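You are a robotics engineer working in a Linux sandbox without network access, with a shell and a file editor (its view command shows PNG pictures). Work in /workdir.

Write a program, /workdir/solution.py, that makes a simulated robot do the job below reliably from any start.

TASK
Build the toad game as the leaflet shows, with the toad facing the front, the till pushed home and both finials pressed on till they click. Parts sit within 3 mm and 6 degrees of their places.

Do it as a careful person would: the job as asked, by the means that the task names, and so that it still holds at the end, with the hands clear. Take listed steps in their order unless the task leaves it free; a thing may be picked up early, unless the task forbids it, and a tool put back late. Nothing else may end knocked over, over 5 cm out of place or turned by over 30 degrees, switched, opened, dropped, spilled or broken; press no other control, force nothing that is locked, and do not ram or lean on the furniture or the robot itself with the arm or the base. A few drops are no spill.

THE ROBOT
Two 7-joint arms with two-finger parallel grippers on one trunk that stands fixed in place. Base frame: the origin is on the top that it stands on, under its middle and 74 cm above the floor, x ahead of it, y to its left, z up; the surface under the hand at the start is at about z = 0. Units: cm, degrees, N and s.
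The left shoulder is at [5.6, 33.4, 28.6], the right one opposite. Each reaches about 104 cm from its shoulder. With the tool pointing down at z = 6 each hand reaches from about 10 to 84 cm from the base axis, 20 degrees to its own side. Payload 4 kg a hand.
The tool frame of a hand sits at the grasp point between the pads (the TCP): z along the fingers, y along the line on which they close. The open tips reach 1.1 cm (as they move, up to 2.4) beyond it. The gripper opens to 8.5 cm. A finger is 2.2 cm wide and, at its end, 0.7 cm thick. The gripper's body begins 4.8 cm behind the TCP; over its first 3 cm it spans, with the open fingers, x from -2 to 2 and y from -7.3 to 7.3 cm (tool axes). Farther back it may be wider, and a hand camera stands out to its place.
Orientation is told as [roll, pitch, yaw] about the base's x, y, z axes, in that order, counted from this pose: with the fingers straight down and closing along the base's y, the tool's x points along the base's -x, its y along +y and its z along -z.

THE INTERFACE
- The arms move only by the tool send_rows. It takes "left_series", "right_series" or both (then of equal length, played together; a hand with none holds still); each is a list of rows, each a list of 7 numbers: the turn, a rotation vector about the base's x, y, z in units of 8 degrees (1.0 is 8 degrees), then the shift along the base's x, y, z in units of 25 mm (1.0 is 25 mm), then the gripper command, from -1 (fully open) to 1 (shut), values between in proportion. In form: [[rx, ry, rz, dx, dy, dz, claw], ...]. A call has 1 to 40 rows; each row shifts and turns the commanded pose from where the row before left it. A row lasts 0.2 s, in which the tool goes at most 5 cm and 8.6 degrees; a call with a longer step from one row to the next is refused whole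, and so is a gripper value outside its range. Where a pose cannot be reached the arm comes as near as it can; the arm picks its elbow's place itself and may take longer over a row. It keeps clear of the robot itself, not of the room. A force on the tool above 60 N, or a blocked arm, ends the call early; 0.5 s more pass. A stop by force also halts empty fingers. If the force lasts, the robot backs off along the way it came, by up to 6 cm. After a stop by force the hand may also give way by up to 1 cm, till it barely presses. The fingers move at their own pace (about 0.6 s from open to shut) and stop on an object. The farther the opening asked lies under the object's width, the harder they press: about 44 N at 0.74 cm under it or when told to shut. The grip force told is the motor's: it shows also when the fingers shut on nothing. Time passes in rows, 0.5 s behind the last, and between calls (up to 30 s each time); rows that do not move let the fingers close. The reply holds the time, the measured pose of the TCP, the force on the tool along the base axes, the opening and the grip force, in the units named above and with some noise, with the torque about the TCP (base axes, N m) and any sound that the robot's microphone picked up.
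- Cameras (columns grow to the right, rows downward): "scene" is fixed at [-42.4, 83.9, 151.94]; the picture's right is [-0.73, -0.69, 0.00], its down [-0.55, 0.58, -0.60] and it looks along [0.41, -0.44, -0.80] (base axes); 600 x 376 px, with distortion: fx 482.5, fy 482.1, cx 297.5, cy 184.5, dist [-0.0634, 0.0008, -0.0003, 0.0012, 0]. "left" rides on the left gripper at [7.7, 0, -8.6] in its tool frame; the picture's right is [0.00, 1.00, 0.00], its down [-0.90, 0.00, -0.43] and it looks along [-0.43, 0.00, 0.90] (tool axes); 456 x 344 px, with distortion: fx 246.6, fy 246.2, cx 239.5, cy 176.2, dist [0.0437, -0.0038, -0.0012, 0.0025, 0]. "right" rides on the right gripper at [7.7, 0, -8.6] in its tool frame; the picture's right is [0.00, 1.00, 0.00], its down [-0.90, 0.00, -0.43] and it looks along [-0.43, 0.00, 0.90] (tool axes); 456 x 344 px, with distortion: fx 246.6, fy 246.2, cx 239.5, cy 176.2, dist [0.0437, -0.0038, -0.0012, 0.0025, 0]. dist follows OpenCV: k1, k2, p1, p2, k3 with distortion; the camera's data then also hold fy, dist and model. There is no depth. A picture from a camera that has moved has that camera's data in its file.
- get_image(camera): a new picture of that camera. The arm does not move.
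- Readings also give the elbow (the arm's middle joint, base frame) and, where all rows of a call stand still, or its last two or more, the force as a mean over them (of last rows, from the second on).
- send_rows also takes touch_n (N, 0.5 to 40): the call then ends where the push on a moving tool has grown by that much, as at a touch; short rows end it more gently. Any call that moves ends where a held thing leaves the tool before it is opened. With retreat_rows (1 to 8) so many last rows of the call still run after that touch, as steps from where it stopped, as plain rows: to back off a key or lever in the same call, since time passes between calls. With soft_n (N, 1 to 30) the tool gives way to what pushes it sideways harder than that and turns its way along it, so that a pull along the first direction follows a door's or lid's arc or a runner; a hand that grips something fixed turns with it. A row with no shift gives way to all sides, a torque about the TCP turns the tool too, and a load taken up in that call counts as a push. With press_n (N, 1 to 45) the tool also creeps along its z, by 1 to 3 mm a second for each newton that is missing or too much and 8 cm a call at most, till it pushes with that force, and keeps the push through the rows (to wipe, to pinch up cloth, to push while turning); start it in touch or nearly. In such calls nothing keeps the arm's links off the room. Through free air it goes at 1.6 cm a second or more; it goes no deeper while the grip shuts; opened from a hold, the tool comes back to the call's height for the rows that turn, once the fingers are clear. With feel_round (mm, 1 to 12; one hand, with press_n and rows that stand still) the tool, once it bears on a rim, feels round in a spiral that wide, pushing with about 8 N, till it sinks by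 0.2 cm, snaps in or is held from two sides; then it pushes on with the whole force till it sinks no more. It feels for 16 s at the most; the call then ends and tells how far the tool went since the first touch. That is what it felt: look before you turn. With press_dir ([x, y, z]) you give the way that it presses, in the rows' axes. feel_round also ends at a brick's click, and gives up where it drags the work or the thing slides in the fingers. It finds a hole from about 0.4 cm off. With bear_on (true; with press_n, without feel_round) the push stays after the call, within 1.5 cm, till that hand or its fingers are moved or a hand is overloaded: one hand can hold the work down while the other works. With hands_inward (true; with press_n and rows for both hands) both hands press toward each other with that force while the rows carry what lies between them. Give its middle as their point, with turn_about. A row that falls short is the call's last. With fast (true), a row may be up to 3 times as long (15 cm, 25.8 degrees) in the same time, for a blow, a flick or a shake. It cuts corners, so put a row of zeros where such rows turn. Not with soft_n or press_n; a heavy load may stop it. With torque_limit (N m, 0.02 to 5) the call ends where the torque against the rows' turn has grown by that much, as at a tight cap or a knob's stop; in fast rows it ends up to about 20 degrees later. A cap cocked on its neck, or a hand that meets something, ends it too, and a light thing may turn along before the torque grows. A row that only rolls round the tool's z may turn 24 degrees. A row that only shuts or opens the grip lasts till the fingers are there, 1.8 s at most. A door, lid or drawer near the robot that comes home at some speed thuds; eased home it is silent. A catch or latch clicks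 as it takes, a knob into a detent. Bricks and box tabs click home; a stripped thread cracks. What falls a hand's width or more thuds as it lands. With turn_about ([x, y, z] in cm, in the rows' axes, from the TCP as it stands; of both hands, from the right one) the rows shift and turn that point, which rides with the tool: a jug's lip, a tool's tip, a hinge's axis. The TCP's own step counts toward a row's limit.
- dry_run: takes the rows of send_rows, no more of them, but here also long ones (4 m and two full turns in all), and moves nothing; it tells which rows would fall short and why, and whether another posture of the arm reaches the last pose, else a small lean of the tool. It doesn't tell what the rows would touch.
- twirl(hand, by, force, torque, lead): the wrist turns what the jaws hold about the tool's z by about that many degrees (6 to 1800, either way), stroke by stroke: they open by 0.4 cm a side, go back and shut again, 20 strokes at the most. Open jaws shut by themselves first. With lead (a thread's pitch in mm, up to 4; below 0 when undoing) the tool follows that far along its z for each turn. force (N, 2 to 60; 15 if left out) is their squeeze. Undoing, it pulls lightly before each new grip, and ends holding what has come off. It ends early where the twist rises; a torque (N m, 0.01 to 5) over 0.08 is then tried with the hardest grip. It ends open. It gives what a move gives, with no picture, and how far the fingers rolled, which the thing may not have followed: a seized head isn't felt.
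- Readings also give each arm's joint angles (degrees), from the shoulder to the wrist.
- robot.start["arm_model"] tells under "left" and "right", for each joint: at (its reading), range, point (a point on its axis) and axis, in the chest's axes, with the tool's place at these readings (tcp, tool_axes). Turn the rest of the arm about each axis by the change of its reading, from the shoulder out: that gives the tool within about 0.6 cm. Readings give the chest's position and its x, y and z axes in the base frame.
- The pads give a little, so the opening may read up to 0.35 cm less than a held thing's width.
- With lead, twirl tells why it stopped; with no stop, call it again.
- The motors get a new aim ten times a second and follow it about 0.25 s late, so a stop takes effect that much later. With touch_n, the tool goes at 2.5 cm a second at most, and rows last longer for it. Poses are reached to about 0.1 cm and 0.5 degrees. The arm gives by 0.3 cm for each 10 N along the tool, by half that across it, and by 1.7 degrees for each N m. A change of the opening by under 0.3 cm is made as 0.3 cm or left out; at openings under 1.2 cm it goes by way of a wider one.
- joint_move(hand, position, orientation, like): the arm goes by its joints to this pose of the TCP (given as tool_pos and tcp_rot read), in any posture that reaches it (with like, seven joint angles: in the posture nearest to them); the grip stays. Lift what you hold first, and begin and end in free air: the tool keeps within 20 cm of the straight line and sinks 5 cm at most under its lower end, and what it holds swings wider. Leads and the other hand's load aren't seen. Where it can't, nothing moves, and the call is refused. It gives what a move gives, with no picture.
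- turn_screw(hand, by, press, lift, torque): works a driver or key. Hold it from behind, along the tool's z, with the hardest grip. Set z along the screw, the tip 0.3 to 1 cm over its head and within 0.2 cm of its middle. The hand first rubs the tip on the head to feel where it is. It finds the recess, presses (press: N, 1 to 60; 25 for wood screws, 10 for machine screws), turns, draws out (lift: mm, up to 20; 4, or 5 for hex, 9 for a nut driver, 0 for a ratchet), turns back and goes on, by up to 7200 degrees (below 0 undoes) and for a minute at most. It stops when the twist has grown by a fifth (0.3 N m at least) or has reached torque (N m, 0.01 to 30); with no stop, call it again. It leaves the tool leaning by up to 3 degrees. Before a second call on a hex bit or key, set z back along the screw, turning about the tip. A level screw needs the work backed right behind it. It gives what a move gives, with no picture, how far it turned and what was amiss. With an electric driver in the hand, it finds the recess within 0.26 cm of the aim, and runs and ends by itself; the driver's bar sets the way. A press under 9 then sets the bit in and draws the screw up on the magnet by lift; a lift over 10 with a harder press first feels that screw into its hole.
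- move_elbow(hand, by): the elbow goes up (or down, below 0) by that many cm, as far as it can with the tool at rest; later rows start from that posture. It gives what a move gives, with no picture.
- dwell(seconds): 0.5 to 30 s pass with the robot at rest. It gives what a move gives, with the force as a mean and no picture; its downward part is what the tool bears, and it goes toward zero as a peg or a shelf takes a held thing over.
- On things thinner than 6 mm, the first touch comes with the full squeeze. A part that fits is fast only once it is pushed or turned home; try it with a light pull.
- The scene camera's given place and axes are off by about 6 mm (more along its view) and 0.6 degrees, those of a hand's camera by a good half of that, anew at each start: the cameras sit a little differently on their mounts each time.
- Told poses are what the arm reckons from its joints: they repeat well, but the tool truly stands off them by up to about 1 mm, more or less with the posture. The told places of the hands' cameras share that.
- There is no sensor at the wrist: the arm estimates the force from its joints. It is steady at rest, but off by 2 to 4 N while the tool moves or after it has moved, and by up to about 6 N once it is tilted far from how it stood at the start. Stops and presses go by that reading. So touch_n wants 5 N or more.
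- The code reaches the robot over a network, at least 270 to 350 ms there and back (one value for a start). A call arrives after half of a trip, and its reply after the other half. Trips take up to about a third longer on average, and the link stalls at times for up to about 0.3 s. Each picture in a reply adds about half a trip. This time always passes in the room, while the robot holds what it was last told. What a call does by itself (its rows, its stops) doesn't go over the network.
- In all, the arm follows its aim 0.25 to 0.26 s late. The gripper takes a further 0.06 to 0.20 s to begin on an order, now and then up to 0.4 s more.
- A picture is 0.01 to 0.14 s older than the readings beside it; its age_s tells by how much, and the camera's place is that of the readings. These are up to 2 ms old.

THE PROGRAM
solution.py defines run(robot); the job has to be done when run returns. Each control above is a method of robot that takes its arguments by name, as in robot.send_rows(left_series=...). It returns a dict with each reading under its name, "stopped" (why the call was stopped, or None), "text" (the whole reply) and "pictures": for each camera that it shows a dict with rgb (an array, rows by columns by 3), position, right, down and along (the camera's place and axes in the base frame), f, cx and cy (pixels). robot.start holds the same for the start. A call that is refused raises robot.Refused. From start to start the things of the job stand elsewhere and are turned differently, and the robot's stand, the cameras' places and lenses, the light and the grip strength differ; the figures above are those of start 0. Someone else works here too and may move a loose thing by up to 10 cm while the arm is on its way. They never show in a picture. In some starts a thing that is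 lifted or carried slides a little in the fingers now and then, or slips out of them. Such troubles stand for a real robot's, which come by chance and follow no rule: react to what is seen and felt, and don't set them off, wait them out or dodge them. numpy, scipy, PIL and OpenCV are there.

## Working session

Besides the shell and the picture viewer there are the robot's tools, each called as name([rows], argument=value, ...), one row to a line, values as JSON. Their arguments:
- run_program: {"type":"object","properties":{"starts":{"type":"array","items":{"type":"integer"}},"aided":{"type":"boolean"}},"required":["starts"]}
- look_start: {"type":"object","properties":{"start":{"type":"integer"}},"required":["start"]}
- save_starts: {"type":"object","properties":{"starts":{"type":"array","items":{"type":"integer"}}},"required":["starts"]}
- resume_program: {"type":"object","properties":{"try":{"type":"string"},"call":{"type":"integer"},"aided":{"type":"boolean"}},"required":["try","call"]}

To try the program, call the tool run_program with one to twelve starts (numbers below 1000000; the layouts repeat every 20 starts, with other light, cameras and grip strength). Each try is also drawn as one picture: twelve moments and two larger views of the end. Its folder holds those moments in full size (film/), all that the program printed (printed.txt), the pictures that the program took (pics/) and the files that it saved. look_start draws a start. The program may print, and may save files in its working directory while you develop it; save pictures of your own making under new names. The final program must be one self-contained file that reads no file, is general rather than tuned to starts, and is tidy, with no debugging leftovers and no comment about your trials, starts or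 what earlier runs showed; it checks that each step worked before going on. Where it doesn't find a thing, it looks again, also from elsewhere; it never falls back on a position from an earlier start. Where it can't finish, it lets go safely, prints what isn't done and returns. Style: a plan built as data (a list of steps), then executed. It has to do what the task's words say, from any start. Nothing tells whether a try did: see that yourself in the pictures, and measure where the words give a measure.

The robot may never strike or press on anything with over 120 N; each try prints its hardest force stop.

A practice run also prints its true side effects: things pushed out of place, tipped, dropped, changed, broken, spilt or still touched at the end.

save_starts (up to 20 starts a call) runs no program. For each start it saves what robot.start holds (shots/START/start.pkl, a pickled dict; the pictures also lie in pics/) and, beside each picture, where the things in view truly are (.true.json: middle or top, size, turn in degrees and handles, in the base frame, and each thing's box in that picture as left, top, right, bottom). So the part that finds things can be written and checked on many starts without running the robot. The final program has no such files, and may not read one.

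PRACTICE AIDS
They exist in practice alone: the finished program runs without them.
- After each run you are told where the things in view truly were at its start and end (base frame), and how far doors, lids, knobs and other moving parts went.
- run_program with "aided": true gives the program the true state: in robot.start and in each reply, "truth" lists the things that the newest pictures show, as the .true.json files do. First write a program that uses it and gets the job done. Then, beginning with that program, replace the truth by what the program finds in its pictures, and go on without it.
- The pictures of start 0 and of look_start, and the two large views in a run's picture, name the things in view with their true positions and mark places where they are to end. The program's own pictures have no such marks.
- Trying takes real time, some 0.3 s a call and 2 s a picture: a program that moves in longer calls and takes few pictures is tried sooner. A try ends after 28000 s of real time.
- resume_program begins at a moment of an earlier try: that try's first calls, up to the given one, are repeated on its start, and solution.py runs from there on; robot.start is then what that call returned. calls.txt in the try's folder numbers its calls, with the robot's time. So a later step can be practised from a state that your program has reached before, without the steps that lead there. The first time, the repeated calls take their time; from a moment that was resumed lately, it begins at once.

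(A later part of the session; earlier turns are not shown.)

```bash
cd /workdir; cat src/c_models.py src/c2_parts.py
```

```text
# ---------------------------------------------------------------------------
# The kit. Each thing's x runs to the right and its y to the back of the game.
# ---------------------------------------------------------------------------

DECK, POST_TOP = 7.0, 15.0
HOLES = [(x, y) for x in (-6, 6) for y in (4.6, 0.2, -4.2)] + [(0, -4.6)]
HOLE_RADIUS = 1.1
RECESSES = [(0, 2.6, 1.88, 1.88)] + [(x, -4.2, 0.38, 0.78) for x in (-7.8, -4.2, 4.2, 7.8)]


def cabinet_shape():
    circle = lathe([(HOLE_RADIUS, DECK)], 20)
    square = np.array([(-1, -1, 0), (1, -1, 0), (1, 1, 0), (-1, 1, 0)])
    holes = ([mark("dark", circle + (x, y, 0)) for x, y in HOLES]
             + [mark("dark", square * (w, d, 0) + (x, y, DECK)) for x, y, w, d in RECESSES])
    low, tall = (DECK, 10.0), (DECK, POST_TOP)
    posts = both_sides(
        box((8.8, 11), (-9, -7.42), low), box((8.8, 9.42), (-7.42, -6.8), low),
        box((10.38, 11), (-7.42, -6.8), low), box((9.42, 11), (7.42, 9), tall),
        box((8.8, 9.42), (8.38, 9), tall), box((8.8, 9.42), (6.8, 7.42), tall),
        box((10.38, 11), (6.8, 7.42), tall))
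    fittings = both_sides(box((1.8, 2.2), (-5.4, -3.8), (DECK, 8.6)), box((1.8, 2.2), (-5.4, -4.95), (8.6, 9.6)),
                          box((1.8, 2.2), (-4.25, -3.8), (8.6, 9.6)), rod((9.9, 7.9, POST_TOP), (9.9, 7.9, 15.8), 0.3))
    return Shape(0.4, holes, cream=[box((-11, 11), (-9, 9), (6.2, DECK))], brass=fittings,
                 green=posts + [box((-11, 11), (-9, 9), (0, 6.2))])


CABINET = cabinet_shape()


def fingertip(gap):
    """How far the fingertips reach beyond the grasp point at this opening."""
    return np.sqrt(5.75 ** 2 - (gap / 2 - 0.57) ** 2) - 3.3


@lru_cache(None)
def gripper_shapes(gap):
    """The fingers and the rest of the hand, in the tool frame."""
    inner, tip = gap / 2, fingertip(gap)

    def link(start, end, width):
        ring = lathe([(0.65, 0)], 8)[:, :2]
        return apply(turn(Z, 90), slab(np.vstack([ring + start, ring + end]), width))

    knuckle, heel = (inner + 0.75, tip - 4.4), (inner + 2.35, tip - 4.9)
    crank = (np.interp(gap, (0, 2.5, 8.5), (5.3, 5.75, 6.25)), np.interp(gap, (0, 2.5, 8.5), (-6.0, -6.7, -8.4)))
    finger = [box((-1.1, 1.1), (inner, inner + 0.7), (tip - 3.75, tip)),
              box((-0.8, 0.8), (inner + 0.6, inner + 1.3), (tip - 4.4, tip - 0.7))]
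    links = [link(knuckle, (1.32, -7.6), 1.95), link(knuckle, heel, 1.4), link(heel, crank, 1.4),
             link(crank, (3.1, -8.3), 1.0)]
    rest = [apply(turn(Z, 90), slab([(-2, -4.7), (2, -4.7), (4.1, -8), (-4.1, -8), (3.7, -10), (-3.7, -10)], 1.6)),
            lathe([(3.8, -9.8), (3.8, -22)], 12), lathe([(4.7, -22), (4.7, -35)], 12),
            box((-5.6, -3.3), (-1.8, 1.8), (-11.7, -8.1)), box((3.5, 8.1), (-4.8, 4.8), (-16.5, -13.6)),
            slab([(6.4, -9.0), (8.8, -8.0), (9.8, -10.3), (7.4, -11.3), (3.5, -12.3), (3.5, -11.3)], 1.8)]

    def pair(solids):
        return [solid * (1, side, 1) for solid in solids for side in (-1, 1)]

    return Shape(0.35, black=pair(finger)), Shape(0.9, black=pair(links) + rest)


def toad_shape():
    head = apply(shift(0, -0.7, 4.6) @ turn(X, -25), ball((0, 0, 0), (1.3, 1.3, 0.5)))
    return Shape(0.2, brass=[box((-1.8, 1.8), (-1.8, 1.8), (0, 1.4)), ball((0, 0.55, 2.7), (1.5, 1.5, 1.25)),
                             ball((0, -0.95, 3.35), (1.4, 1.35, 0.33)), head,
                             *both_sides(ball((0.82, -0.1, 5.05), 0.32), ball((1.35, 0.8, 2), (0.45, 1, 0.58)),
                                         rod((1.3, -1.3, 1.4), (1.1, -0.8, 3), 0.28, 6))],
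                 grey=[ball((0, -0.6, 3.9), (1.1, 1.1, 0.5))])


def mill_shape():
    blade = box((-1.68, 1.68), (-1.45, 1.45), (-0.1, 0.1))
    return Shape(0.2, brass=[rod((-2.7, 0, 0), (2.7, 0, 0), 0.23), apply(turn(X, 45), blade),
                             apply(turn(X, -45), blade)])


def bridge_shape():
    spokes = [np.array([np.cos(a), np.sin(a)]) for a in np.radians(np.arange(0, 181, 30))]
    arch = [slab([radius * spoke + (0, 1.7) for spoke in pair for radius in (1.5, 2.1)], 0.7)
            for pair in zip(spokes, spokes[1:])]
    return Shape(0.2, brass=both_sides(box((1.5, 2.1), (-0.7, 0.7), (0, 1.7))) + arch)


def finial_shape():
    return Shape(0.2, brass=[lathe([(1.2, 0), (1.2, 1.1)], 24), lathe([(0.55, 1.1), (0.55, 1.8)], 12),
                             ball((0, 0, 2.35), 0.9, 20)])


def till_shape():
    frame = [box((-5, 5), (0, 6), (0, 0.3)), box((-5, 5), (5.6, 6), (0.3, 2.3)),
             *both_sides(box((4.6, 5), (0, 5.6), (0.3, 2.3)), box((1.5, 1.85), (0, 5.6), (0.3, 2.3)))]
    return Shape(0.3, wood=frame, red=[box((-5.6, 5.6), (-0.6, 0), (0, 3))],
                 brass=[box((-0.8, 0.8), (-2.6, -0.6), (0.9, 2.1))])


def back_wall_shape():
    top = [(x, 8.3 - 0.75 * (x / 9.4) ** 2) for x in np.linspace(-9.4, 9.4, 9)]
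    return Shape(0.4, red=[slab(top + [(9.4, 0), (-9.4, 0)], 0.4)])


def side_wall_shape():
    return Shape(0.4, red=[slab([(-7.4, 0), (7.4, 0), (7.4, 7.6), (5, 7.6), (-7.4, 2.85)], 0.4)])


TOAD, MILL, BRIDGE, FINIAL, TILL = toad_shape(), mill_shape(), bridge_shape(), finial_shape(), till_shape()
BACK_WALL, SIDE_WALL = back_wall_shape(), side_wall_shape()
BOARD = Shape(0.6, tray=[box((-10, 10), (-11.5, 11.5), (0, 0.8)), box((-10, 10), (11, 11.5), (0.8, 2))])
RACK = Shape(0.6, tray=[box((-11, 11), (-8.5, 8.5), (0, 0.8))]
             + both_sides(*[box((3.2, 5.8), (y + 0.45 * s, y + 0.9 * s), (0.8, 2.2)) for y in (-5.5, 0, 5.5) for s in (-1, 1)]))
LEAFLET = Shape(1.5, paper=[apply(turn(Z, 90), slab([(-9.65, 0), (9.65, 26.5), (9.65, 0)], 21))])


def resting(shape, rotation):
    """The pose in which a shape, so turned, stands on z = 0 with its middle over the origin."""
    middle = apply(rotation, shape.middle)
    return shift(-middle[0], -middle[1], -apply(rotation, shape.corners)[:, 2].min()) @ rotation


# rests: the ways it can lie, each with the range of headings that look different; the first is upright.
# twins: the turns that leave it looking the same.
Kind = namedtuple("Kind", "name shape colours rests twins")
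SAME, HALF_TURN = np.eye(4), turn(Z, 180)
KINDS = {kind.name: kind for kind in [
    Kind("toad", TOAD, ["brass"], [(SAME, 360), (turn(X, -86), 360), (turn(X, 80), 360),
                                   (turn(Y, 90), 360), (turn(Y, -90), 360)], [SAME]),
    Kind("mill", MILL, ["brass"], [(SAME, 180)], [SAME, HALF_TURN]),
    Kind("bridge", BRIDGE, ["brass"], [(SAME, 180), (turn(X, 90), 360)], [SAME, HALF_TURN]),
    Kind("back wall", BACK_WALL, ["red"], [(SAME, 180), (turn(X, 90), 360)], [SAME]),
    Kind("side wall", SIDE_WALL, ["red"], [(SAME, 360), (turn(X, 90), 360), (turn(X, -90), 360)], [SAME]),
    Kind("finial", FINIAL, ["brass"], [(SAME, 1), (turn(X, 101), 360)], [turn(Z, a) for a in range(0, 360, 30)]),
    Kind("till", TILL, ["red", "brass"], [(SAME, 360)], [SAME])]}
STOCK = {"toad": 1, "mill": 1, "bridge": 2, "back wall": 1, "side wall": 2, "finial": 2, "till": 1}
```

```bash
cd /workdir; cat src/d_view.py
```

```text
# ---------------------------------------------------------------------------
# Pictures
# ---------------------------------------------------------------------------

# Each material is a line of tones (log red/green, log blue/green), counted from
# the deck's cream, and the width of that line. Gloss draws a tone toward grey.
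MATERIALS = {
    "cream": ([(-0.03, 0.08), (0.07, -0.12)], 0.06),
    "wood": ([(0.24, -0.12), (0.42, -0.5)], 0.06),
    "table": ([(0.3, 0.2), (0.68, -0.22), (0.87, -0.85)], 0.09),
    "brass": ([(0.25, -0.8), (0.5, -1.3), (0.9, -2.2)], 0.12),
    "green": ([(-0.6, 0.1), (-0.8, -0.35), (-1.5, -0.25)], 0.18),
    "red": ([(1.0, 0.4), (1.5, 0), (2.4, 0)], 0.15),
    "grey": ([(-0.1, 0.42), (-0.2, 0.55)], 0.1)}
LOOKS = {"tray": "wood", "paper": "grey"}
CREAM = np.array([0.2, -0.62])
TONE_STEP, TONE_LIMIT = 0.025, 2.5


def material_table():
    """For each tone, the chance of each material."""
    axis = np.arange(-TONE_LIMIT, TONE_LIMIT + TONE_STEP, TONE_STEP)
    tones = np.stack(np.meshgrid(axis, axis, indexing="ij"), -1)
    scores = []
    for line, width in MATERIALS.values():
        points = np.vstack([np.linspace(a, b, 12) for a, b in zip(line, line[1:])])
        scores.append((1 + (length(tones[:, :, None] - points).min(2) / width) ** 2 / 6) ** -4)
    return np.float32(scores / np.sum(scores, 0))


MATERIAL_TABLE = material_table()


def small_motion(values):
    """A shift (three values) and a turn (three more) as one pose."""
    return shift(values[:3]) @ turn(values[3:6])


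def sample(image, pixels):
    """The image's values at pixel places given as rows x columns x 2; zero outside."""
    return cv2.remap(image, pixels.astype(np.float32), None, cv2.INTER_LINEAR)


def fill(canvas, corners, value):
    outline = cv2.convexHull(np.int32(np.clip(corners, -4000, 4000) * 16))
    cv2.fillConvexPoly(canvas, outline, value, shift=4)


def camera_pose(picture):
    pose = shift(picture["position"])
    pose[:3, :3] = Rotation.from_matrix(np.array([picture["right"], picture["down"], picture["along"]]).T).as_matrix()
    return pose


class Camera:
    """What is known of a hand camera: its told mount, that mount's error and its colour cast."""

    def __init__(self, picture, tool):
        self.mount = inv(tool) @ camera_pose(picture)
        self.error, self.cream, self.calibrated = np.eye(4), CREAM, False


class View:
    """One picture from a hand camera, with the hand as it then stood."""

    def __init__(self, picture, camera, gap):
        self.camera, self.told = camera, camera_pose(picture)
        self.tool = self.told @ inv(camera.mount)
        self.hand = [Body(shape, self.tool) for shape in gripper_shapes(round(gap, 1))]
        self.focal = np.array([picture["f"], picture.get("fy", picture["f"])])
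        self.centre = np.array([picture["cx"], picture["cy"]])
        self.dist = np.array(picture.get("dist", np.zeros(5)), float)
        self.light = cv2.GaussianBlur(((picture["rgb"].astype(np.float32) + 0.5) / 256) ** 2.2, (0, 0), 0.6)
        logs = np.log(self.light + 0.002)
        self.tones = logs[..., [0, 2]] - logs[..., [1]]
        self.develop()

    def develop(self):
        """Applies the camera's calibration and sorts the pixels by material."""
        self.pose = self.told @ self.camera.error
        self.eye = self.pose[:3, 3]
        cells = np.rint((np.clip(self.tones - self.camera.cream, -TONE_LIMIT, TONE_LIMIT) + TONE_LIMIT) / TONE_STEP)
        chance = dict(zip(MATERIALS, MATERIAL_TABLE[:, cells[..., 0].astype(int), cells[..., 1].astype(int)]))
        brightness = self.light[..., 1]
        deck = np.average(brightness, weights=chance["cream"] * brightness + 1e-9)
        chance["dark"] = 1 / (1 + (brightness / np.float32(0.25 * deck)) ** 4)
        chance["cream"] = chance["cream"] * (1 - chance["dark"])
        chance["paper"] = chance["grey"] * np.clip(brightness / 0.1 - 1, 0, 1)
        chance["tray"] = chance["wood"] + chance["brass"] + chance["red"]
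        self.chance = chance
        self.open = 1 - self.covered(patches(self.hand), 3)

    def project(self, points):
        local = (points - self.eye) @ self.pose[:3, :3]
        x, y = np.clip(np.moveaxis(local[..., :2] / np.maximum(local[..., 2:], 1e-3), -1, 0), -3, 3)
        k1, k2, p1, p2, k3 = self.dist
        r = np.minimum(x * x + y * y, 2)
        gain = 1 + r * (k1 + r * (k2 + r * k3))
        return np.stack([x * gain + 2 * p1 * x * y + p2 * (r + 2 * x * x),
                         y * gain + 2 * p2 * x * y + p1 * (r + 2 * y * y)], -1) * self.focal + self.centre

    def covered(self, solids, margin):
        """One where these solids, grown by some pixels, show in the picture, else zero."""
        canvas = np.zeros(self.light.shape[:2], np.float32)
        for solid in solids:
            if np.min((solid.points - self.eye) @ self.pose[:3, 2]) > 1:
                fill(canvas, self.project(solid.points), 1.0)
        return cv2.dilate(canvas, np.ones((2 * margin + 1,) * 2, np.uint8))


# ---------------------------------------------------------------------------
# Finding things by their coloured silhouettes
# ---------------------------------------------------------------------------

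Match = namedtuple("Match", "score share seen pose")


class Evidence:
    """What some views show round a place, laid out on a level grid through it.

    Pixels that the hand or the given solids cover count neither for nor against anything.
    """

    def __init__(self, views, solids, middle, half, cell):
        self.middle, self.cell = np.array(middle, float), cell
        self.half = np.ceil(np.broadcast_to(half, 2) / cell).astype(int)
        xs, ys = (np.arange(-n, n + 1) * cell for n in self.half)
        self.grid = np.stack(np.meshgrid(xs, ys, 0.0), -1)[:, :, 0] + middle
        self.layers = []
        for view in views:
            pixels = view.project(self.grid)
            known = sample(view.open * (1 - view.covered(solids, 1)), pixels)
            if known.any():
                self.layers.append((view, pixels, known, {}))

    @staticmethod
    def votes(layer, colour):
        view, pixels, known, cache = layer
        if colour not in cache:
            cache[colour] = known * (2 * sample(view.chance[colour], pixels) - 1)
        return cache[colour]

    def blob(self, colour, area, skipped):
        """Middle of the largest patch of this colour on which the views agree, or None."""
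        votes = sum(self.votes(layer, colour) for layer in self.layers)
        seen = sum(layer[2] for layer in self.layers)
        count, labels, stats, middles = cv2.connectedComponentsWithStats(
            np.uint8(votes > np.maximum(0.4 * seen, 0.4) * np.ones(self.grid.shape[:2])))
        for label in 1 + np.argsort(-stats[1:, cv2.CC_STAT_AREA]):
            place = self.middle + np.r_[(middles[label] - self.half) * self.cell, 0]
            if stats[label, cv2.CC_STAT_AREA] * self.cell ** 2 > area and all(length(place - p) > 1 for p in skipped):
                return place
        return None

    def match(self, group, pose, colours, span):
        """Slides a group of bodies from a pose by up to span; gives the best fit of their colours."""
        drawing = patches(Body(shape, pose @ place) for shape, place in group)
        corners = np.vstack([patch.points for patch in drawing])
        ends = np.cumsum([len(patch.points) for patch in drawing])[:-1]
        steps = np.ceil(np.broadcast_to(span, 2) / self.cell).astype(int)
        total, stencils = np.zeros(2 * steps[::-1] + 1, np.float32), []
        for layer in self.layers:
            eye = layer[0].eye
            cast = eye + (corners - eye) * (eye[2] - self.middle[2]) / np.maximum(eye[2] - corners[:, 2:], 1)
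            cells = (cast - self.middle)[:, :2] / self.cell + self.half
            low = np.maximum(np.floor(cells.min(0)), steps).astype(int)
            high = np.minimum(np.ceil(cells.max(0)) + 1, 2 * self.half + 1 - steps).astype(int)
            if np.any(high <= low):
                continue
            canvas = np.zeros((high - low)[::-1], np.uint8)
            for patch, outline in zip(drawing, np.split(cells - low, ends)):
                if patch.normal is None or patch.normal @ (eye - patch.points[0]) > 0:
                    fill(canvas, outline, colours.index(patch.colour) + 1 if patch.colour in colours else 0)
            window = np.s_[low[1] - steps[1]:high[1] + steps[1], low[0] - steps[0]:high[0] + steps[0]]
            for number, colour in enumerate(colours, 1):
                stencil = np.float32(canvas == number)
                if stencil.any():
                    total += cv2.matchTemplate(self.votes(layer, colour)[window], stencil, cv2.TM_CCORR)
            stencils.append((layer[2][window], canvas > 0))
        row, column = np.unravel_index(total.argmax(), total.shape)
        seen = sum(known[row:, column:][:len(used), :len(used.T)][used].sum() for known, used in stencils)
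        whole = max((used.sum() for _, used in stencils), default=0)
        offset = (np.array([column, row]) - steps) * self.cell
        return Match(total.max() * self.cell ** 2, total.max() / (seen + 1), seen / (whole + 1), shift(*offset, 0) @ pose)


# ---------------------------------------------------------------------------
# Measuring things by their edges
# ---------------------------------------------------------------------------

Outline = namedtuple("Outline", "points pixels normals weights")
Measure = namedtuple("Measure", "values doubts support")


def outline(shape, pose, view, blockers):
    """The points of a shape's outline that a view shows, with their pixels, outward normals and colours."""
    edges, eye = shape.edges, apply(inv(pose), view.eye)
    rays = eye - edges.points
    chosen = np.flatnonzero((rays * edges.first).sum(1) * (rays * edges.second).sum(1) < 0)
    pixels = view.project(apply(pose, edges.points[chosen]))
    chosen = chosen[np.all((pixels > 5) & (pixels < np.array(view.light.shape[1::-1]) - 6), axis=1)]
    for other, place in [Body(shape, pose), *view.hand, *blockers]:
        local = inv(place) @ pose
        entry = other.entry(apply(local, eye), apply(local, edges.points[chosen]))
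        chosen = chosen[entry > 1 - 0.06 / length(rays[chosen])]
    points = edges.points[chosen]
    pixels, ahead, outside = (view.project(apply(pose, points + 0.01 * way)) for way in (
        0, edges.tangents[chosen], edges.first[chosen] + edges.second[chosen]))
    normals = unit((ahead - pixels)[:, ::-1] * (1, -1))
    normals *= np.sign(((outside - pixels) * normals).sum(1, keepdims=True))
    clear = length(ahead - pixels) > 0.2 * 0.01 * view.focal[0] / length(rays[chosen])
    return points[clear], pixels[clear], normals[clear], edges.colours[chosen][clear]


def trace(shape, pose, view, blockers, reach):
    """Looks across the expected outline, so many pixels each way, for the edge of the thing's colour."""
    points, pixels, normals, colours = outline(shape, pose, view, blockers)
    offsets, weights = np.zeros(len(points)), np.zeros(len(points))
    steps = np.arange(-reach - 2.5, reach + 2.6, 0.5)
    for colour in set(colours):
        own = colours == colour
        places = pixels[own, None] + steps[:, None] * normals[own, None]
        light, chance = sample(view.light, places), sample(view.chance[colour], places)
        tone = np.exp(np.insert(MATERIALS[LOOKS.get(colour, colour)][0][1] + view.camera.cream, 1, 0))
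        rise = light[:, 2:] - light[:, :-2]
        rise = length(rise - 0.75 * (rise @ unit(tone))[..., None] * unit(tone))[:, 3:-3]
        before, peak, after = rise[:, :-2], rise[:, 1:-1], rise[:, 2:]
        fitting = (0.05 + chance[:, :-10]) * (1.1 - chance[:, 10:])
        merit = (peak >= before) * (peak > after) * peak * fitting * (1 - 0.4 * (steps[5:-5] / reach) ** 2)
        best = np.arange(len(merit)), merit.argmax(1)
        bend = np.minimum(before[best] - 2 * peak[best] + after[best], -1e-9)
        offsets[own] = steps[5:-5][best[1]] + np.clip(0.25 * (before[best] - after[best]) / bend, -0.25, 0.25)
        grain = 0.0015 + 0.01 * light.mean((1, 2))
        weights[own] = (merit[best] > 0) * fitting[best] / (1 + (grain / (peak[best] + 1e-9)) ** 2)
    return Outline(points, pixels + offsets[:, None] * normals, normals, weights)


def measure(shape, views, placing, spreads, blockers=(), reaches=(5, 2.5, 1.5)):
    """The values at which placing(values, view) lays the shape's outline on the pictures' edges.

    The spreads tell how far each value is expected to lie from zero.
    """
    spreads = np.array(spreads, float)
    free = np.flatnonzero(spreads)
    values = np.zeros(len(spreads))
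    for reach in reaches:
        traces = [trace(shape, placing(values, view), view, blockers, reach) for view in views]

        def misses(trial):
            return np.concatenate([((view.project(apply(placing(trial, view), t.points)) - t.pixels) * t.normals).sum(1)
                                   for view, t in zip(views, traces)])

        miss = misses(values)
        slopes = np.array([misses(values + 0.01 * step) - miss for step in np.diag(spreads)[free]]).T / 0.01
        trust = np.concatenate([t.weights * 300 / (20 + t.weights.sum()) for t in traces])
        change = np.zeros(len(free))
        for width in np.geomspace(reach, 0.25 * reach, 6):
            closeness = 1 / (1 + ((miss + slopes @ change) / width) ** 2) ** 2
            weighted = slopes.T * trust * closeness
            normal = weighted @ slopes + np.eye(len(free))
            change = np.linalg.solve(normal, -weighted @ miss - values[free] / spreads[free])
        values[free] += change * spreads[free]
    doubts = np.zeros(len(spreads))
    doubts[free] = np.sqrt(np.diag(inv(normal))) * spreads[free]
    near = np.abs(miss + slopes @ change) < 1
    return Measure(values, doubts, np.concatenate([t.weights for t in traces])[near].sum() / (len(miss) + 5))


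def nudged(body, values):
    """A body's pose after a small motion about its middle, along the base's axes."""
    return about(apply(body.pose, body.shape.middle), small_motion(values)) @ body.pose


def settle(body, views, spreads, blockers=(), reaches=(5, 2.5, 1.5)):
    """A body's pose as its edges in the views give it, and how well they support it."""
    found = measure(body.shape, views, lambda values, view: nudged(body, values), spreads, blockers, reaches)
    return nudged(body, found.values), found


def calibrate(camera, views, cabinet, blockers):
    """Finds a camera's mount error and colour cast from views of the cabinet; gives the cabinet's pose."""
    body = Body(CABINET, cabinet)

    def placing(values, view):
        sway = values[12 + 6 * views.index(view):][:6]
        return view.pose @ inv(view.pose @ small_motion(values[6:12] + sway)) @ nudged(body, values)

    spreads = [1, 1, 0, 0, 0, 3] + [0.4] * 6 + [0.03] * 6 * len(views)
    found = measure(CABINET, views, placing, spreads, blockers, (9, 6, 3, 2, 1.5))
    cabinet = nudged(body, found.values)
    deck = apply(cabinet, [[(x, y, DECK) for x in np.linspace(-4, 4, 9) for y in (-8, -2, -1, 0, 6, 7, 8)]])
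    tones = np.vstack([sample(view.tones, view.project(deck))[sample(view.open, view.project(deck)) > 0.99]
                       for view in views])
    camera.error, camera.cream = camera.error @ small_motion(found.values[6:12]), np.median(tones, axis=0)
    for view in views:
        view.develop()
    return cabinet, found
```

```bash
cd /workdir; cat src/e_scene.py src/k_kin.py; cat dev.py lib2.py
```

```text
# ---------------------------------------------------------------------------
# What is on the table
# ---------------------------------------------------------------------------

class Thing:
    """A part or a piece of the furnishing, and where it was last seen."""

    def __init__(self, kind, pose):
        self.kind, self.shape, self.pose = kind, kind.shape, pose

    def __iter__(self):
        return iter((self.shape, self.pose))

    @property
    def middle(self):
        return apply(self.pose, self.shape.middle)


FURNISHING = [Kind("cabinet", CABINET, ["cream", "dark", "green"], [(SAME, 360)], [SAME]),
              Kind("board", BOARD, ["tray"], [(SAME, 180)], [SAME]),
              Kind("rack", RACK, ["tray"], [(SAME, 180)], [SAME]),
              Kind("leaflet", LEAFLET, ["paper"], [(SAME, 360)], [SAME])]
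LEVEL = np.array([1, 1, 0, 0, 0, 1])


def solids_of(bodies, above=-np.inf):
    return [patch for patch in patches(bodies) if patch.normal is None and patch.points[:, 2].max() > above]


def best_match(evidence, group, poses, colours, span):
    return max((evidence.match(group, pose, colours, span) for pose in poses), key=lambda match: match.score)


def sharpen(kind, group, match, views, solids, turns):
    """Searches finely round a rough match."""
    radius = kind.shape.radius
    for span in (0.3 * radius, 0.1 * radius):
        middle = apply(match.pose, kind.shape.middle)
        evidence = Evidence(views, solids, middle, 2 * radius, min(0.25, radius / 22))
        poses = [about(middle, turn(Z, angle)) @ match.pose for angle in turns]
        match, turns = best_match(evidence, group, poses, kind.colours, span), np.divide(turns, 3)
    return match


def sun_contrast(pose, views, blockers):
    """How much yellower than the wall between them the sun's rays are; None if that face isn't seen."""
    spokes = [(r * np.cos(a), -0.4, 1.3 + r * np.sin(a))
              for r in np.linspace(2.5, 5.5, 7) for a in np.radians(np.arange(60, 121, 10))]
    points, on_ray = apply(pose, spokes), np.arange(len(spokes)) % 7 % 2 == 1
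    contrasts = []
    for view in views:
        pixels = view.project(points)[None]
        seen = sample(view.open, pixels)[0] > 0.99
        for shape, place in blockers:
            seen &= shape.entry(apply(inv(place), view.eye), apply(inv(place), points)) > 1
        if -unit(view.eye - points[0]) @ pose[:3, 1] > 0.2 and seen.mean() > 0.5:
            redness = sample(view.tones, pixels)[0, :, 0]
            contrasts.append(np.mean(redness[seen & ~on_ray]) - np.mean(redness[seen & on_ray]))
    return max(contrasts, default=None)


class Scene:
    """The furnishing, the loose parts and the parts already fitted to the cabinet."""

    def __init__(self):
        self.furnishing, self.loose, self.fitted = {}, [], []

    @property
    def cabinet(self):
        return self.furnishing["cabinet"].pose

    def game(self):
        """The cabinet and what is fitted to it, in the cabinet's frame."""
        return [Body(CABINET, SAME)] + [Body(*part) for part in self.fitted]

    def bodies(self, *without):
        things = [thing for thing in [*self.furnishing.values(), *self.loose] if thing not in without]
        return [Body(*thing) for thing in things] + [
            Body(part.shape, self.cabinet @ part.pose) for part in self.fitted if part not in without]

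    def ground(self, point):
        """Height of what a part would stand on here."""
        tops = [0.0]
        for name, top in ("board", 0.8), ("rack", 0.8), ("cabinet", DECK):
            if name in self.furnishing:
                shape, pose = self.furnishing[name]
                if np.all(np.abs(apply(inv(pose), point)[:2]) < shape.corners.max(0)[:2]):
                    tops.append(top)
        return max(tops)

    def missing(self):
        known = [part.kind.name for part in self.loose + self.fitted]
        return [kind for name, kind in KINDS.items() if known.count(name) < STOCK[name]]

    def agreement(self, thing, views, span=0.5):
        """How well the views bear out that a thing is still where it was."""
        radius, foot = thing.shape.radius, apply(thing.pose, thing.shape.corners)[:, 2].min()
        is_cabinet = thing.shape is CABINET
        others = solids_of(self.bodies(thing, *(self.fitted if is_cabinet else ())), foot + 1)
        evidence = Evidence(views, others, thing.middle, 2 * radius, min(0.25, radius / 22))
        return evidence.match(self.game() if is_cabinet else [Body(thing.shape, SAME)], thing.pose,
                              thing.kind.colours, span)

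    def find_furnishing(self, kind, views):
        """Searches the whole table for the cabinet, a tray or the leaflet."""
        old = self.furnishing.get(kind.name)
        group = self.game() if kind.shape is CABINET else [Body(kind.shape, SAME)]
        solids = solids_of(self.bodies(old, *(self.fitted if kind.shape is CABINET else ())), 0.5 if kind.shape is not CABINET else DECK)
        x = 58 if kind.shape is LEAFLET else 33
        evidence = Evidence(views, solids, (x, 0, kind.shape.middle[2]), (50, 80), 0.7)
        poses = [shift(x, 0, 0) @ turn(Z, angle) for angle in range(0, kind.rests[0][1], 10)]
        match = best_match(evidence, group, poses, kind.colours, (20, 50))
        flips = [match, match._replace(pose=match.pose @ HALF_TURN)][:1 + (kind.shape is CABINET)]
        match = max((sharpen(kind, group, flip, views, solids, (-6, -3, 0, 3, 6)) for flip in flips),
                    key=lambda flip: flip.score)
        if DEBUG: print(kind.name, np.round(match[:3], 2))
        if match.share > 0.25 and match.seen > 0.3:
            self.furnishing[kind.name] = Thing(kind, match.pose)
        return kind.name in self.furnishing

    def find_parts(self, views, around, half):
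        """Searches round a place for the parts whose whereabouts aren't known."""
        for colour, level in itertools.product(("red", "brass"), (0, DECK)):
            tried = []
            while len(tried) < 12 and (kinds := [kind for kind in self.missing() if kind.colours[0] == colour]):
                solids = solids_of(self.bodies(), level + 1) + solids_of(self.loose)
                place = Evidence(views, solids, (*around[:2], level + 2), half, 0.25).blob(colour, 1, tried)
                if place is None:
                    break
                ground = self.ground(place)
                if abs(ground - level) > 1 or not self.identify(kinds, views, solids, place * (1, 1, 0) + ground * Z):
                    tried.append(place)

    def identify(self, kinds, views, solids, place):
        """Adds the part that explains the pixels at a place best, if any does."""
        rough = []
        for kind in kinds:
            radius = kind.shape.radius
            for rotation, period in kind.rests:
                rest = resting(kind.shape, rotation)
                evidence = Evidence(views, solids, place + apply(rest, kind.shape.middle), 2.5 * radius + 2, radius / 14)
                poses = [shift(place) @ turn(Z, angle) @ rest for angle in range(0, period, 15)]
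                rough.append((best_match(evidence, [Body(kind.shape, SAME)], poses, kind.colours, 2 + radius / 4), kind))
        rough.sort(key=lambda pair: -pair[0].score)
        fine = [(sharpen(kind, [Body(kind.shape, SAME)], match, views, solids, (-10, -5, 0, 5, 10)), kind)
                for match, kind in rough[:3]]
        match, kind = max(fine, key=lambda pair: pair[0].score)
        if DEBUG: print(place.round(1), [(k.name, round(slope(m.pose[:3, 2])), *np.round(m[:3], 2).tolist()) for m, k in fine])
        if match.share < 0.4 or match.seen < 0.8:
            return False
        self.loose.append(Thing(kind, match.pose))
        return True

    def refine(self, thing, views, loose=1.0):
        """Brings a thing's pose in line with its edges."""
        upright = slope(thing.pose[:3, 2]) < 5
        spreads = np.array([0.4, 0.4, 0.03, 0.3, 0.3, 6] if upright else [0.4, 0.4, 0.12, 4, 4, 8])
        thing.pose, found = settle(thing, views, spreads, self.bodies(thing))
        return found


# ---------------------------------------------------------------------------
# Arm kinematics
# ---------------------------------------------------------------------------

class Chain:
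    """The joints of one arm, used to choose postures well inside their ranges."""

    REST = np.array([0.0, 20, -30, 90, 0, 70, 0])
    PULL = np.array([0.02, 0.1, 1.0, 0.0, 0.1, 0.05, 0.0])
    MARGIN = np.array([15.0, 15, 15, 5, 15, 8, 14])

    def __init__(self, model, chest):
        self.zero = np.array(model["at"])
        self.low, self.high = np.array(model["range"]).T
        self.points = apply(chest, model["point"])
        self.axes = unit(np.array(model["axis"]) @ chest[:3, :3].T)
        tool = shift(model["tcp"])
        tool[:3, :3] = Rotation.from_matrix(np.array(model["tool_axes"]).T).as_matrix()
        self.tool = chest @ tool

    def forward(self, angles):
        """Tool pose, and a point and an axis for each joint."""
        motion, points, axes = np.eye(4), [], []
        for point, axis, angle in zip(self.points, self.axes, angles - self.zero):
            points.append(apply(motion, point))
            axes.append(motion[:3, :3] @ axis)
            step = turn(axis, angle)
            step[:3, 3] = point - step[:3, :3] @ point
            motion = motion @ step
        return motion @ self.tool, np.array(points), np.array(axes)

    def follow(self, goal, angles, relax=False):
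        """Angles near the given ones that reach the goal, or None.

        With relax, the spare freedom moves the arm toward its rest posture.
        """
        low, high = self.low + self.MARGIN, self.high - self.MARGIN
        for _ in range(60):
            pose, points, axes = self.forward(angles)
            error = np.r_[goal[:3, 3] - pose[:3, 3], rotvec(goal @ inv(pose)) / 2]
            jacobian = np.c_[np.radians(np.cross(axes, pose[:3, 3] - points)), axes / 2].T
            excess = np.clip(angles, low, high) - angles
            pull = self.PULL * 1e-3 * relax
            stiff = 0.05 * (excess != 0) * relax
            step = np.linalg.solve(30 * jacobian.T @ jacobian + np.diag(pull + stiff + 1e-3),
                                   30 * jacobian.T @ error + pull * (self.REST - angles) + stiff * excess)
            angles = angles + step * min(1, 25 / np.abs(step).max(initial=1e-9))
            if np.abs(step).max() < 0.3:
                break
        inside = np.all((angles > self.low + 1) & (angles < self.high - 1))
        return angles if inside and length(error) < 0.3 else None

    def postures(self, goal):
        """Easy postures that reach the goal, the easiest first."""
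        wrist = goal[:3, 3] - 31 * goal[:3, 2] - self.points[1]
        seed = self.REST.copy()
        seed[0] = self.zero[0]
        _, points, axes = self.forward(seed)
        seed[0] += axes[0, 2] * ((heading(wrist) - heading(points[5] - points[1]) + 180) % 360 - 180)
        pose, _, axes = self.forward(seed)
        roll = rotvec(align(goal[:3, 2], pose[:3, 2]) @ goal @ inv(pose)) @ axes[6]
        found = []
        for last in (roll - 360, roll, roll + 360):
            if abs(last) < 235:
                angles = self.follow(goal, np.r_[seed[:6], last], relax=True)
                if angles is not None:
                    found.append(angles)
        return sorted(found, key=self.strain)

    def strain(self, angles):
        room = np.minimum(angles - self.low, self.high - angles) / self.MARGIN
        straight_wrist = max(0, 1 - abs(angles[5]) / 20)
        return (self.PULL @ ((angles - self.REST) / 90) ** 2
                + np.sum(np.maximum(0, 1.3 - room) ** 2) + 2 * straight_wrist)


import os,pickle,glob,json,sys,time
def load(*mods):
    for m in mods: exec(compile(open(f'/workdir/src/{m}.py').read(),m,'exec'),globals())
load('a_base','b_shape','c_models','c2_parts','d_view','e_scene')
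def pose_of(d,side):
    T=shift(d[side+'_tool_pos']); T[:3,:3]=Rotation.from_euler('xyz',d[side+'_tcp_rot'],degrees=True).as_matrix(); return T@DOWN
CAMS={}
def VW(run,n,cal=None):
    d=pickle.load(open(f'{run}/{n}.pkl','rb')); side,p=list(d['pictures'].items())[0]
    st=int(run.split('start')[-1])
    if (st,side) not in CAMS:
        f=f'{run}/start.pkl' if os.path.exists(f'{run}/start.pkl') else f'/workdir/shots/{st}/start.pkl'
        s0=pickle.load(open(f,'rb')); CAMS[st,side]=Camera(s0['pictures'][side],pose_of(s0,side))
    if cal is not None: CAMS[st,side].error=cal
    v=View(p,CAMS[st,side],d['last'][side+'_finger_gap'] if 'last' in d else 8.5)
    v.rgb=p['rgb']; v.name=n; v.side=side; return v
def contour(shape,pose,v,outer=False):
    e=shape.edges; eye=apply(inv(pose),v.pose[:3,3]); r=unit(eye-e.points)
    a=(r*e.first).sum(1); b=(r*e.second).sum(1); k=np.flatnonzero(a*b<0)
    k=k[shape.entry(eye,e.points[k])>1-.05/length(eye-e.points[k])]
    return k
def crop(v,bodies,centre,half,size=400,gain=.8):
    uv=v.project(np.array(centre,float)); h=half*246/apply(inv(v.pose),centre)[2]
    z=size/2/h; M=np.array([[z,0,size/2-z*uv[0]],[0,z,size/2-z*uv[1]]])
    im=cv2.warpAffine(v.rgb,M,(size,size),flags=cv2.INTER_CUBIC)[...,::-1]
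    im=np.ascontiguousarray((255*np.clip(im/max(1,np.percentile(im,99.8)),0,1)**gain).astype(np.uint8))
    for sh,T in bodies:
        for p in v.project(apply(T,sh.edges.points[contour(sh,T,v)]))@M[:,:2].T+M[:,2]:
            cv2.circle(im,tuple(np.int32(p*8)),9,(255,40,0),-1,cv2.LINE_AA,3)
    cv2.putText(im,getattr(v,'name',''),(3,12),0,.45,(0,255,255),1); return im
def sheet(ims,out,cols=4):
    ims=list(ims)
    while len(ims)%cols: ims.append(ims[0]*0)
    cv2.imwrite(out,np.vstack([np.hstack(ims[i:i+cols]) for i in range(0,len(ims),cols)]))
SH={'toad game cabinet':CABINET,'back wall':BACK_WALL,'side wall':SIDE_WALL,'brass toad':TOAD,'brass mill':MILL,'brass bridge':BRIDGE,'score till':TILL,'brass finial':FINIAL,'toad game leaflet':LEAFLET,'brass parts board':BOARD}
def truth_bodies(things):
    out=[]
    for t in things:
        n=t['name']; sh=SH.get(n,RACK); R=turn(Z,t['yaw']+(90 if 'rack' in n else 0))
        if 'finial' in n and t['tilt']>30: R=None
        if R is None: out.append((n,None,shift(t['centre']))); continue
        out.append((n,sh,shift(t['centre'])@R@shift(-sh.middle)))
    return out
def layout(s):
    th=[]
    for f in sorted(glob.glob(f'/workdir/shots/{s%20}/pics/*.true.json')):
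        for t in json.load(open(f))['things']:
            if not any(u['name']==t['name'] and u['centre']==t['centre'] for u in th): th.append(t)
    return th
COL=dict(table=(40,60,110),wood=(120,170,220),brass=(0,255,255),cream=(220,255,220),green=(0,170,0),red=(60,0,255),paper=(255,200,200))
def classes(v):
    return np.uint8(np.clip(sum(v.chance[c][...,None]*np.array(k) for c,k in COL.items())*(.5+.5*v.open[...,None]),0,255))
import pickle,time
MOUNT=shift(7.7,0,-8.6); MOUNT[:3,:3]=np.array([[0,1,0],[-.903,0,-.43],[-.43,0,.903]]).T
def pose_of(d,side):
    T=shift(d[side+'_tool_pos']); T[:3,:3]=Rotation.from_euler('xyz',d[side+'_tcp_rot'],degrees=True).as_matrix(); return T@DOWN
class Arm:
    def __init__(s,robot,side):
        d=robot.start; s.r=robot; s.side=side; s.g=-1; s.read(d)
        chest=shift(d['chest position']); chest[:3,:3]=np.array(d['chest axes']).T
        s.c=Chain(d['arm_model'][side],chest)
    def read(s,d):
        s.d=d; s.T=pose_of(d,s.side); s.q=np.array(d[s.side+'_joint angles']); return d
    def rows(s,P): return [[*map(float,rotvec(v@inv(u))/8),*map(float,(v-u)[:3,3]/2.5),s.g] for u,v in zip(P,P[1:])]
    def play(s,P,**k):
        rows=s.rows([s.T]+P)
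        for i in range(0,len(rows),40): s.read(s.r.send_rows(**{s.side+'_series':rows[i:i+40]},**k))
    def go(s,T,v=4,hold=0,**k):
        d,a=apart(s.T,T); n=int(max(1,np.ceil(d/v),np.ceil(a/8)))
        s.play([blend(s.T,T,i/n) for i in range(1,n+1)]+[T]*hold,**k)
    def travel(s,T):
        q=s.c.postures(T)[0]
        mid=align(s.T[:3,2],T[:3,2])@s.T; mid[:3,3]=T[:3,3]
        qm=s.c.follow(mid,s.q); roll=rotvec(inv(mid)@T)[2]; sg=s.c.axes[6]@s.c.tool[:3,2]
        roll+=360*np.round(((q[6]-(qm[6] if qm is not None else s.q[6]))*sg-roll)/360)
        n=int(max(1,np.ceil(apart(s.T,mid)[0]/4.5),np.ceil((apart(s.T,mid)[1]+abs(roll))/8)))
        s.play([blend(s.T,mid,i/n)@turn(Z,roll*i/n) for i in range(1,n+1)])
        rep(s,f'travel off {np.round(apart(s.T,T),2)}')
    def snap(s,name):
        d=s.r.get_image(camera=s.side); d['last']=s.d; pickle.dump(d,open(name+'.pkl','wb'))
def rep(a,m):
    d=a.d; s=a.side
    print(f"{d['clock']:.0f} {s} {m}",d[s+'_tool_pos'],'F',d[s+'_ft_force'],'gap',d[s+'_finger_gap'],'q',a.q.round().astype(int).tolist(),d['stopped'] or '',[l for l in d['text'].split('\n') if l.split(':')[0] not in KEYS and 'joints allow' not in l and 'mean force' not in l])
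def over(p,yaw,z,lean=0):
    T=turn(Z,yaw)@turn(Y,-lean)@DOWN
    T[:3,3]=np.array([p[0],p[1],0])-apply(T@MOUNT,(z+8.6)*np.array([0,-.22,1])); return T
def run(robot):
    global KEYS; KEYS=set(robot.start); t0=time.time()
    pickle.dump(robot.start,open('start.pkl','wb'))
    r=Arm(robot,'right'); l=Arm(robot,'left')
    l.travel(shift(34,28,42)@DOWN); l.snap('l_over'); r.travel(shift(34,-22,42)@DOWN); r.snap('r_over')
    tr={}
    for t in robot.start['truth']+pickle.load(open('l_over.pkl','rb'))['truth']+pickle.load(open('r_over.pkl','rb'))['truth']: tr[t['name']]=t
    C=np.array(tr['toad game cabinet']['centre']); B=np.array(tr['brass parts board']['centre']); R=np.array(tr['wall board rack']['centre'])
    r.travel(shift(33,-50,34)@turn(Z,-45)@DOWN)
    l.travel(shift(C[0]+2,C[1],26)@DOWN); l.snap('l_cal0')
    l.travel(shift(C[0],C[1]-2,26)@turn(Z,-90)@DOWN); l.snap('l_cal1')
    l.travel(shift(C[0]-2,C[1],26)@turn(Z,180)@DOWN); l.snap('l_cal2')
    l.travel(shift(R[0]-1,R[1],27)@turn(Z,180)@DOWN); l.snap('l_rack0')
    l.travel(shift(R[0],R[1]-4,27)@turn(Z,90)@DOWN); l.snap('l_rack1')
    l.travel(shift(33,52,34)@turn(Z,135)@DOWN)
    r.travel(shift(B[0]+1,B[1],24)@DOWN); r.snap('r_board0')
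    r.travel(shift(C[0]+2,C[1],26)@DOWN); r.snap('r_cal0')
    r.travel(shift(C[0],C[1]-2,26)@turn(Z,-90)@DOWN); r.snap('r_cal1')
    r.travel(shift(C[0]-2,C[1],26)@turn(Z,180)@DOWN); r.snap('r_cal2')
    r.travel(shift(B[0]-1,B[1],24)@turn(Z,180)@DOWN); r.snap('r_board1')
    if C[0]<23:
        r.travel(shift(17,0,26)@turn(Z,180)@DOWN); r.snap('r_mast0')
        r.travel(shift(17,-14,26)@turn(Z,135)@DOWN); r.snap('r_mast1')
        r.travel(shift(20,-5,26)@turn(Z,180)@DOWN)
        for x,y,lean in ((12,0,0),(10,0,0),(8,0,0),(6,0,0),(10,-6,0),(10,6,0),(8,0,15),(8,-8,0)):
            T=shift(x,y,5.3)@turn(Y,lean)@turn(Z,180)@DOWN
            print(x,y,lean,robot.dry_run(right_series=r.rows([r.T,T]))['text'][:500])
        r.g=1; yaw=tr['toad game cabinet']['yaw']; F=shift(C[0],C[1],0)@turn(Z,yaw)
        T=F@shift(11+3,0,4.5)@turn(Z,180)@DOWN
        print(T[:3,3]); U=T.copy(); U[2,3]=26; r.travel(U); r.go(T,v=3,touch_n=10); rep(r,'down')
        for i in range(8):
            r.go(shift(-.6*F[:3,0])@r.T,v=.3,touch_n=20); rep(r,'push')
        r.go(shift(F[:3,0])@r.T); r.go(shift(0,0,22)@r.T)
    print('real',t0,time.time())
```

```bash
cd /workdir; cat t3.py; cat /tmp/all.txt | head -70; ls runs runs/006_start9 runs/005_start0
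```

```text
from dev import *
import dev; dev.DEBUG=len(sys.argv)>2
def err(th,tr):
    c=[t for t in tr if th.kind.name in t['name'].replace('toad game','').replace('wall board','')]; t=min(c,key=lambda t:length(th.middle-t['centre']))
    return f"{th.kind.name:10s} d {(th.middle-t['centre']).round(2)} yaw {heading(th.pose[:3,0]):7.1f} true {t['yaw']} tilt {slope(th.pose[:3,2]):.1f} {t['tilt']}"
ims=[]
for s in eval(sys.argv[1]):
    run=f'runs/006_start{s}'; tr=layout(s); sc=Scene(); t0=time.time()
    V={n[:-4].split('/')[-1]:None for n in glob.glob(run+'/[lr]_*.pkl')}; V={n:VW(run,n) for n in V}
    over=[V['l_over'],V['r_over']]
    sc.find_furnishing(FURNISHING[0],over)
    for side in 'lr':
        T,f=calibrate(V[side+'_over'].camera,[V[f'{side}_{n}'] for n in ('over','cal1','cal2')],sc.cabinet,[]); sc.furnishing['cabinet'].pose=T
    for v in V.values(): v.develop()
    t1=time.time()
    for k in FURNISHING[1:]: sc.find_furnishing(k,over)
    t2=time.time()
    bv=[V[n] for n in ('r_over','r_board0','r_board1')]; rv=[V[n] for n in ('l_over','l_rack0','l_rack1')]
    sc.find_parts(bv,sc.furnishing['board'].middle,22); nb=list(sc.loose)
    for p in nb: f=sc.refine(p,bv); p.f=f
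    t3=time.time()
    sc.find_parts(rv,sc.furnishing['rack'].middle,22)
    for p in sc.loose[len(nb):]: p.f=sc.refine(p,rv)
    print('start',s,np.diff([t0,t1,t2,t3,time.time()]).round(1))
    for p in sc.loose: print('  ',err(p,tr),round(p.f.support,2),np.round(sc.agreement(p,bv if p in nb else rv)[1:3],2))
    b=sc.furnishing['board']; print([settle(Body(BOARD,b.pose@f),bv,(.5,.5,0,0,0,2),sc.bodies(b))[1].support.round(2) for f in (SAME,HALF_TURN)])
    for n,vs in (('board',bv),('rack',rv),('leaflet',over)): sc.refine(sc.furnishing[n],vs)
    for p in sc.furnishing.values(): print('  ',err(p,tr))
    w=[p for p in sc.loose if p.kind.name=='back wall'][0]; print([sun_contrast(w.pose@f,rv,sc.bodies(w)) for f in (SAME,HALF_TURN)])
    ims+=[crop(v,sc.bodies(),sc.furnishing[n].middle,14,600) for v,n in ((bv[1],'board'),(bv[2],'board'),(rv[2],'rack'))]
sheet(ims,'tmp/a.png',3)
--- 0 [39.34, 23.8, 36.82] [43.05, -16.15, 29.84] [-42.4   83.9  151.94] (344, 456, 3) 246.6 239.5 176.2 [0.01, -0.01, 28.58]
    toad game cabinet [30.1, 14.0, 7.9] [22.0, 18.0, 15.8] 175.0 0 
    back wall [34.0, 44.5, 5.0] [18.8, 0.8, 8.3] 0.0 0 
    side wall [34.0, 39.0, 4.6] [14.8, 0.8, 7.6] 0.0 0 
    side wall [34.0, 33.5, 4.6] [14.8, 0.8, 7.6] 0.0 0 
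    brass toad [35.9, -7.6, 3.5] [3.6, 4.3, 5.4] 39.0 0 
    brass mill [42.5, -6.0, 1.9] [5.4, 2.9, 2.9] -90.0 45 
    brass bridge [36.7, -13.2, 2.7] [4.2, 1.4, 3.8] 0.0 0 
    brass bridge [36.7, -18.4, 2.7] [4.2, 1.4, 3.8] 0.0 0 
    score till [26.4, -11.4, 2.3] [11.2, 8.6, 3.0] 179.0 0 
    brass finial [43.0, -14.5, 2.4] [2.4, 2.4, 3.2] -90.0 0 
    brass finial [43.0, -19.0, 2.4] [2.4, 2.4, 3.2] -90.0 0 
    toad game leaflet [58.9, -12.5, 13.3] [42.0, 19.3, 26.5] -88.0 0 
    brass parts board [34.5, -12.0, 1.0] [20.0, 23.0, 2.0] -90.0 0 
    wall board rack [34.0, 39.0, 1.1] [17.0, 22.0, 2.2] -90.0 0 
--- 1 [41.73, 19.24, 34.76] [47.46, -26.66, 30.77] [-20.59 -98.63  83.47] (344, 456, 3) 246.6 239.5 176.2 [0.0, -0.0, 28.58]
    toad game cabinet [37.2, 11.1, 7.9] [22.0, 18.0, 15.8] 4.0 0 
    back wall [34.0, 39.5, 5.0] [18.8, 0.8, 8.3] 0.0 0 
    side wall [34.0, 34.0, 4.6] [14.8, 0.8, 7.6] 0.0 0 
    side wall [34.0, 28.5, 4.6] [14.8, 0.8, 7.6] 0.0 0 
    brass toad [36.6, -10.9, 3.5] [3.6, 4.3, 5.4] -86.0 0 
    brass mill [43.0, -10.5, 1.9] [5.4, 2.9, 2.9] -86.0 45 
    brass bridge [37.7, -18.1, 2.7] [4.2, 1.4, 3.8] 4.0 0 
    brass bridge [38.1, -23.3, 2.7] [4.2, 1.4, 3.8] 4.0 0 
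    score till [29.0, -17.5, 2.3] [11.2, 8.6, 3.0] -86.0 0 
    brass finial [44.1, -18.9, 2.4] [2.4, 2.4, 3.2] -86.0 0 
    brass finial [44.4, -23.4, 2.4] [2.4, 2.4, 3.2] -86.0 0 
    toad game leaflet [60.9, -22.7, 13.3] [42.0, 19.3, 26.5] -90.0 0 
    brass parts board [35.5, -17.0, 1.0] [20.0, 23.0, 2.0] -86.0 0 
    wall board rack [34.0, 34.0, 1.1] [17.0, 22.0, 2.2] -90.0 0 
--- 2 [39.42, 23.62, 29.44] [44.03, -13.22, 30.18] [ -57.52 -156.54  143.9 ] (344, 456, 3) 246.6 239.5 176.2 [0.02, -0.0, 28.57]
    toad game cabinet [24.7, 15.4, 7.9] [22.0, 18.0, 15.8] -174.0 0 
    back wall [29.0, 44.5, 5.0] [18.8, 0.8, 8.3] 0.0 0 
    side wall [29.0, 39.0, 4.6] [14.8, 0.8, 7.6] 0.0 0 
    side wall [29.0, 33.5, 4.6] [14.8, 0.8, 7.6] 0.0 0 
    brass toad [30.9, -6.3, 3.5] [3.6, 4.3, 5.4] -92.0 0 
    brass mill [37.3, -6.5, 1.9] [5.4, 2.9, 2.9] -92.0 45 
    brass bridge [31.3, -13.5, 2.7] [4.2, 1.4, 3.8] -2.0 0 
    brass bridge [32.0, -20.1, 2.7] [4.2, 1.4, 3.8] 42.0 0 
    score till [22.7, -12.1, 2.3] [11.2, 8.6, 3.0] -92.0 0 
    brass finial [37.4, -12.4, 1.9] [2.4, 2.4, 3.2] 163.0 101 
    brass finial [37.5, -19.5, 2.4] [2.4, 2.4, 3.2] -92.0 0 
    toad game leaflet [57.1, -19.0, 13.3] [42.0, 19.3, 26.5] -88.0 0 
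    brass parts board [29.2, -12.3, 1.0] [20.0, 23.0, 2.0] -92.0 0 
    wall board rack [29.0, 39.0, 1.1] [17.0, 22.0, 2.2] -90.0 0 
--- 3 [42.91, 16.51, 28.2] [46.82, -27.64, 30.27] [-4.07 53.42 92.35] (344, 456, 3) 246.6 239.5 176.2 [0.01, -0.01, 28.58]
    toad game cabinet [37.0, 8.6, 7.9] [22.0, 18.0, 15.8] -15.0 0 
    back wall [34.0, 39.5, 5.0] [18.8, 0.8, 8.3] 0.0 0 
    side wall [34.0, 34.0, 4.6] [14.8, 0.8, 7.6] 0.0 0 
    side wall [34.0, 28.5, 4.6] [14.8, 0.8, 7.6] 0.0 0 
    brass toad [36.1, -11.0, 3.5] [3.6, 4.3, 5.4] -90.0 0 
    brass mill [42.5, -11.0, 1.9] [5.4, 2.9, 2.9] -90.0 45 
    brass bridge [36.7, -18.2, 2.7] [4.2, 1.4, 3.8] 0.0 0 
    brass bridge [35.2, -25.5, 2.7] [4.2, 1.4, 3.8] -11.0 0 
    score till [25.9, -15.6, 2.3] [11.2, 8.6, 3.0] 102.0 0 
    brass finial [41.8, -18.1, 1.9] [2.4, 2.4, 3.2] -98.0 101 
    brass finial [43.0, -24.0, 2.4] [2.4, 2.4, 3.2] -90.0 0 
    toad game leaflet [59.9, -27.3, 13.3] [42.0, 19.3, 26.5] -90.0 0 
    brass parts board [34.5, -17.0, 1.0] [20.0, 23.0, 2.0] -90.0 0 
    wall board rack [34.0, 34.0, 1.1] [17.0, 22.0, 2.2] -90.0 0 
--- 4 [36.09, 10.68, 35.13] [36.6, -27.91, 32.92] [-28.29 -95.88  80.41] (344, 456, 3) 246.6 239.5 176.2 [-0.0, 0.03, 28.58]
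    toad game cabinet [29.3, 4.8, 7.9] [22.0, 18.0, 15.8] 173.0 0 
    back wall [34.0, 34.5, 5.0] [18.8, 0.8, 8.3] 0.0 0 
    side wall [34.0, 29.0, 4.6] [14.8, 0.8, 7.6] 0.0 0 
    side wall [34.0, 23.5, 4.6] [14.8, 0.8, 7.6] 0.0 0 
    brass toad [36.9, -15.6, 3.5] [3.6, 4.3, 5.4] -89.0 0 
    brass mill [43.3, -15.4, 1.9] [5.4, 2.9, 2.9] -89.0 45 
    brass bridge [37.7, -22.8, 2.7] [4.2, 1.4, 3.8] 1.0 0 
    brass bridge [37.8, -28.0, 2.7] [4.2, 1.4, 3.8] 1.0 0 
    score till [29.0, -21.8, 2.3] [11.2, 8.6, 3.0] -89.0 0 
runs:
002_start0
003_start0
004_start0
005_start0
006_start12
006_start13
006_start6
006_start9

runs/005_start0:
back_done.pkl
back_held0.pkl
back_hover.pkl
back_show0.pkl
bridge_done.pkl
bridge_held0.pkl
bridge_hover.pkl
calls.txt
film
film.png
finial_done.pkl
finial_held0.pkl
finial_hover.pkl
finial_show90.pkl
mill_done.pkl
mill_held0.pkl
mill_hover.pkl
mill_show0.pkl
pics
printed.txt
side_done.pkl
side_held0.pkl
side_hover.pkl
side_show0.pkl
solution.py
till_held0.pkl
till_show0.pkl
till_show90.pkl
toad_done.pkl
toad_held0.pkl
toad_hover.pkl
toad_show-45.pkl
toad_show0.pkl
toad_show45.pkl
toad_show90.pkl

runs/006_start9:
calls.txt
film
film.png
l_cal0.pkl
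l_cal1.pkl
l_cal2.pkl
l_over.pkl
l_rack0.pkl
l_rack1.pkl
pics
printed.txt
r_board0.pkl
r_board1.pkl
r_cal0.pkl
r_cal1.pkl
r_cal2.pkl
r_over.pkl
solution.py
start.pkl
```

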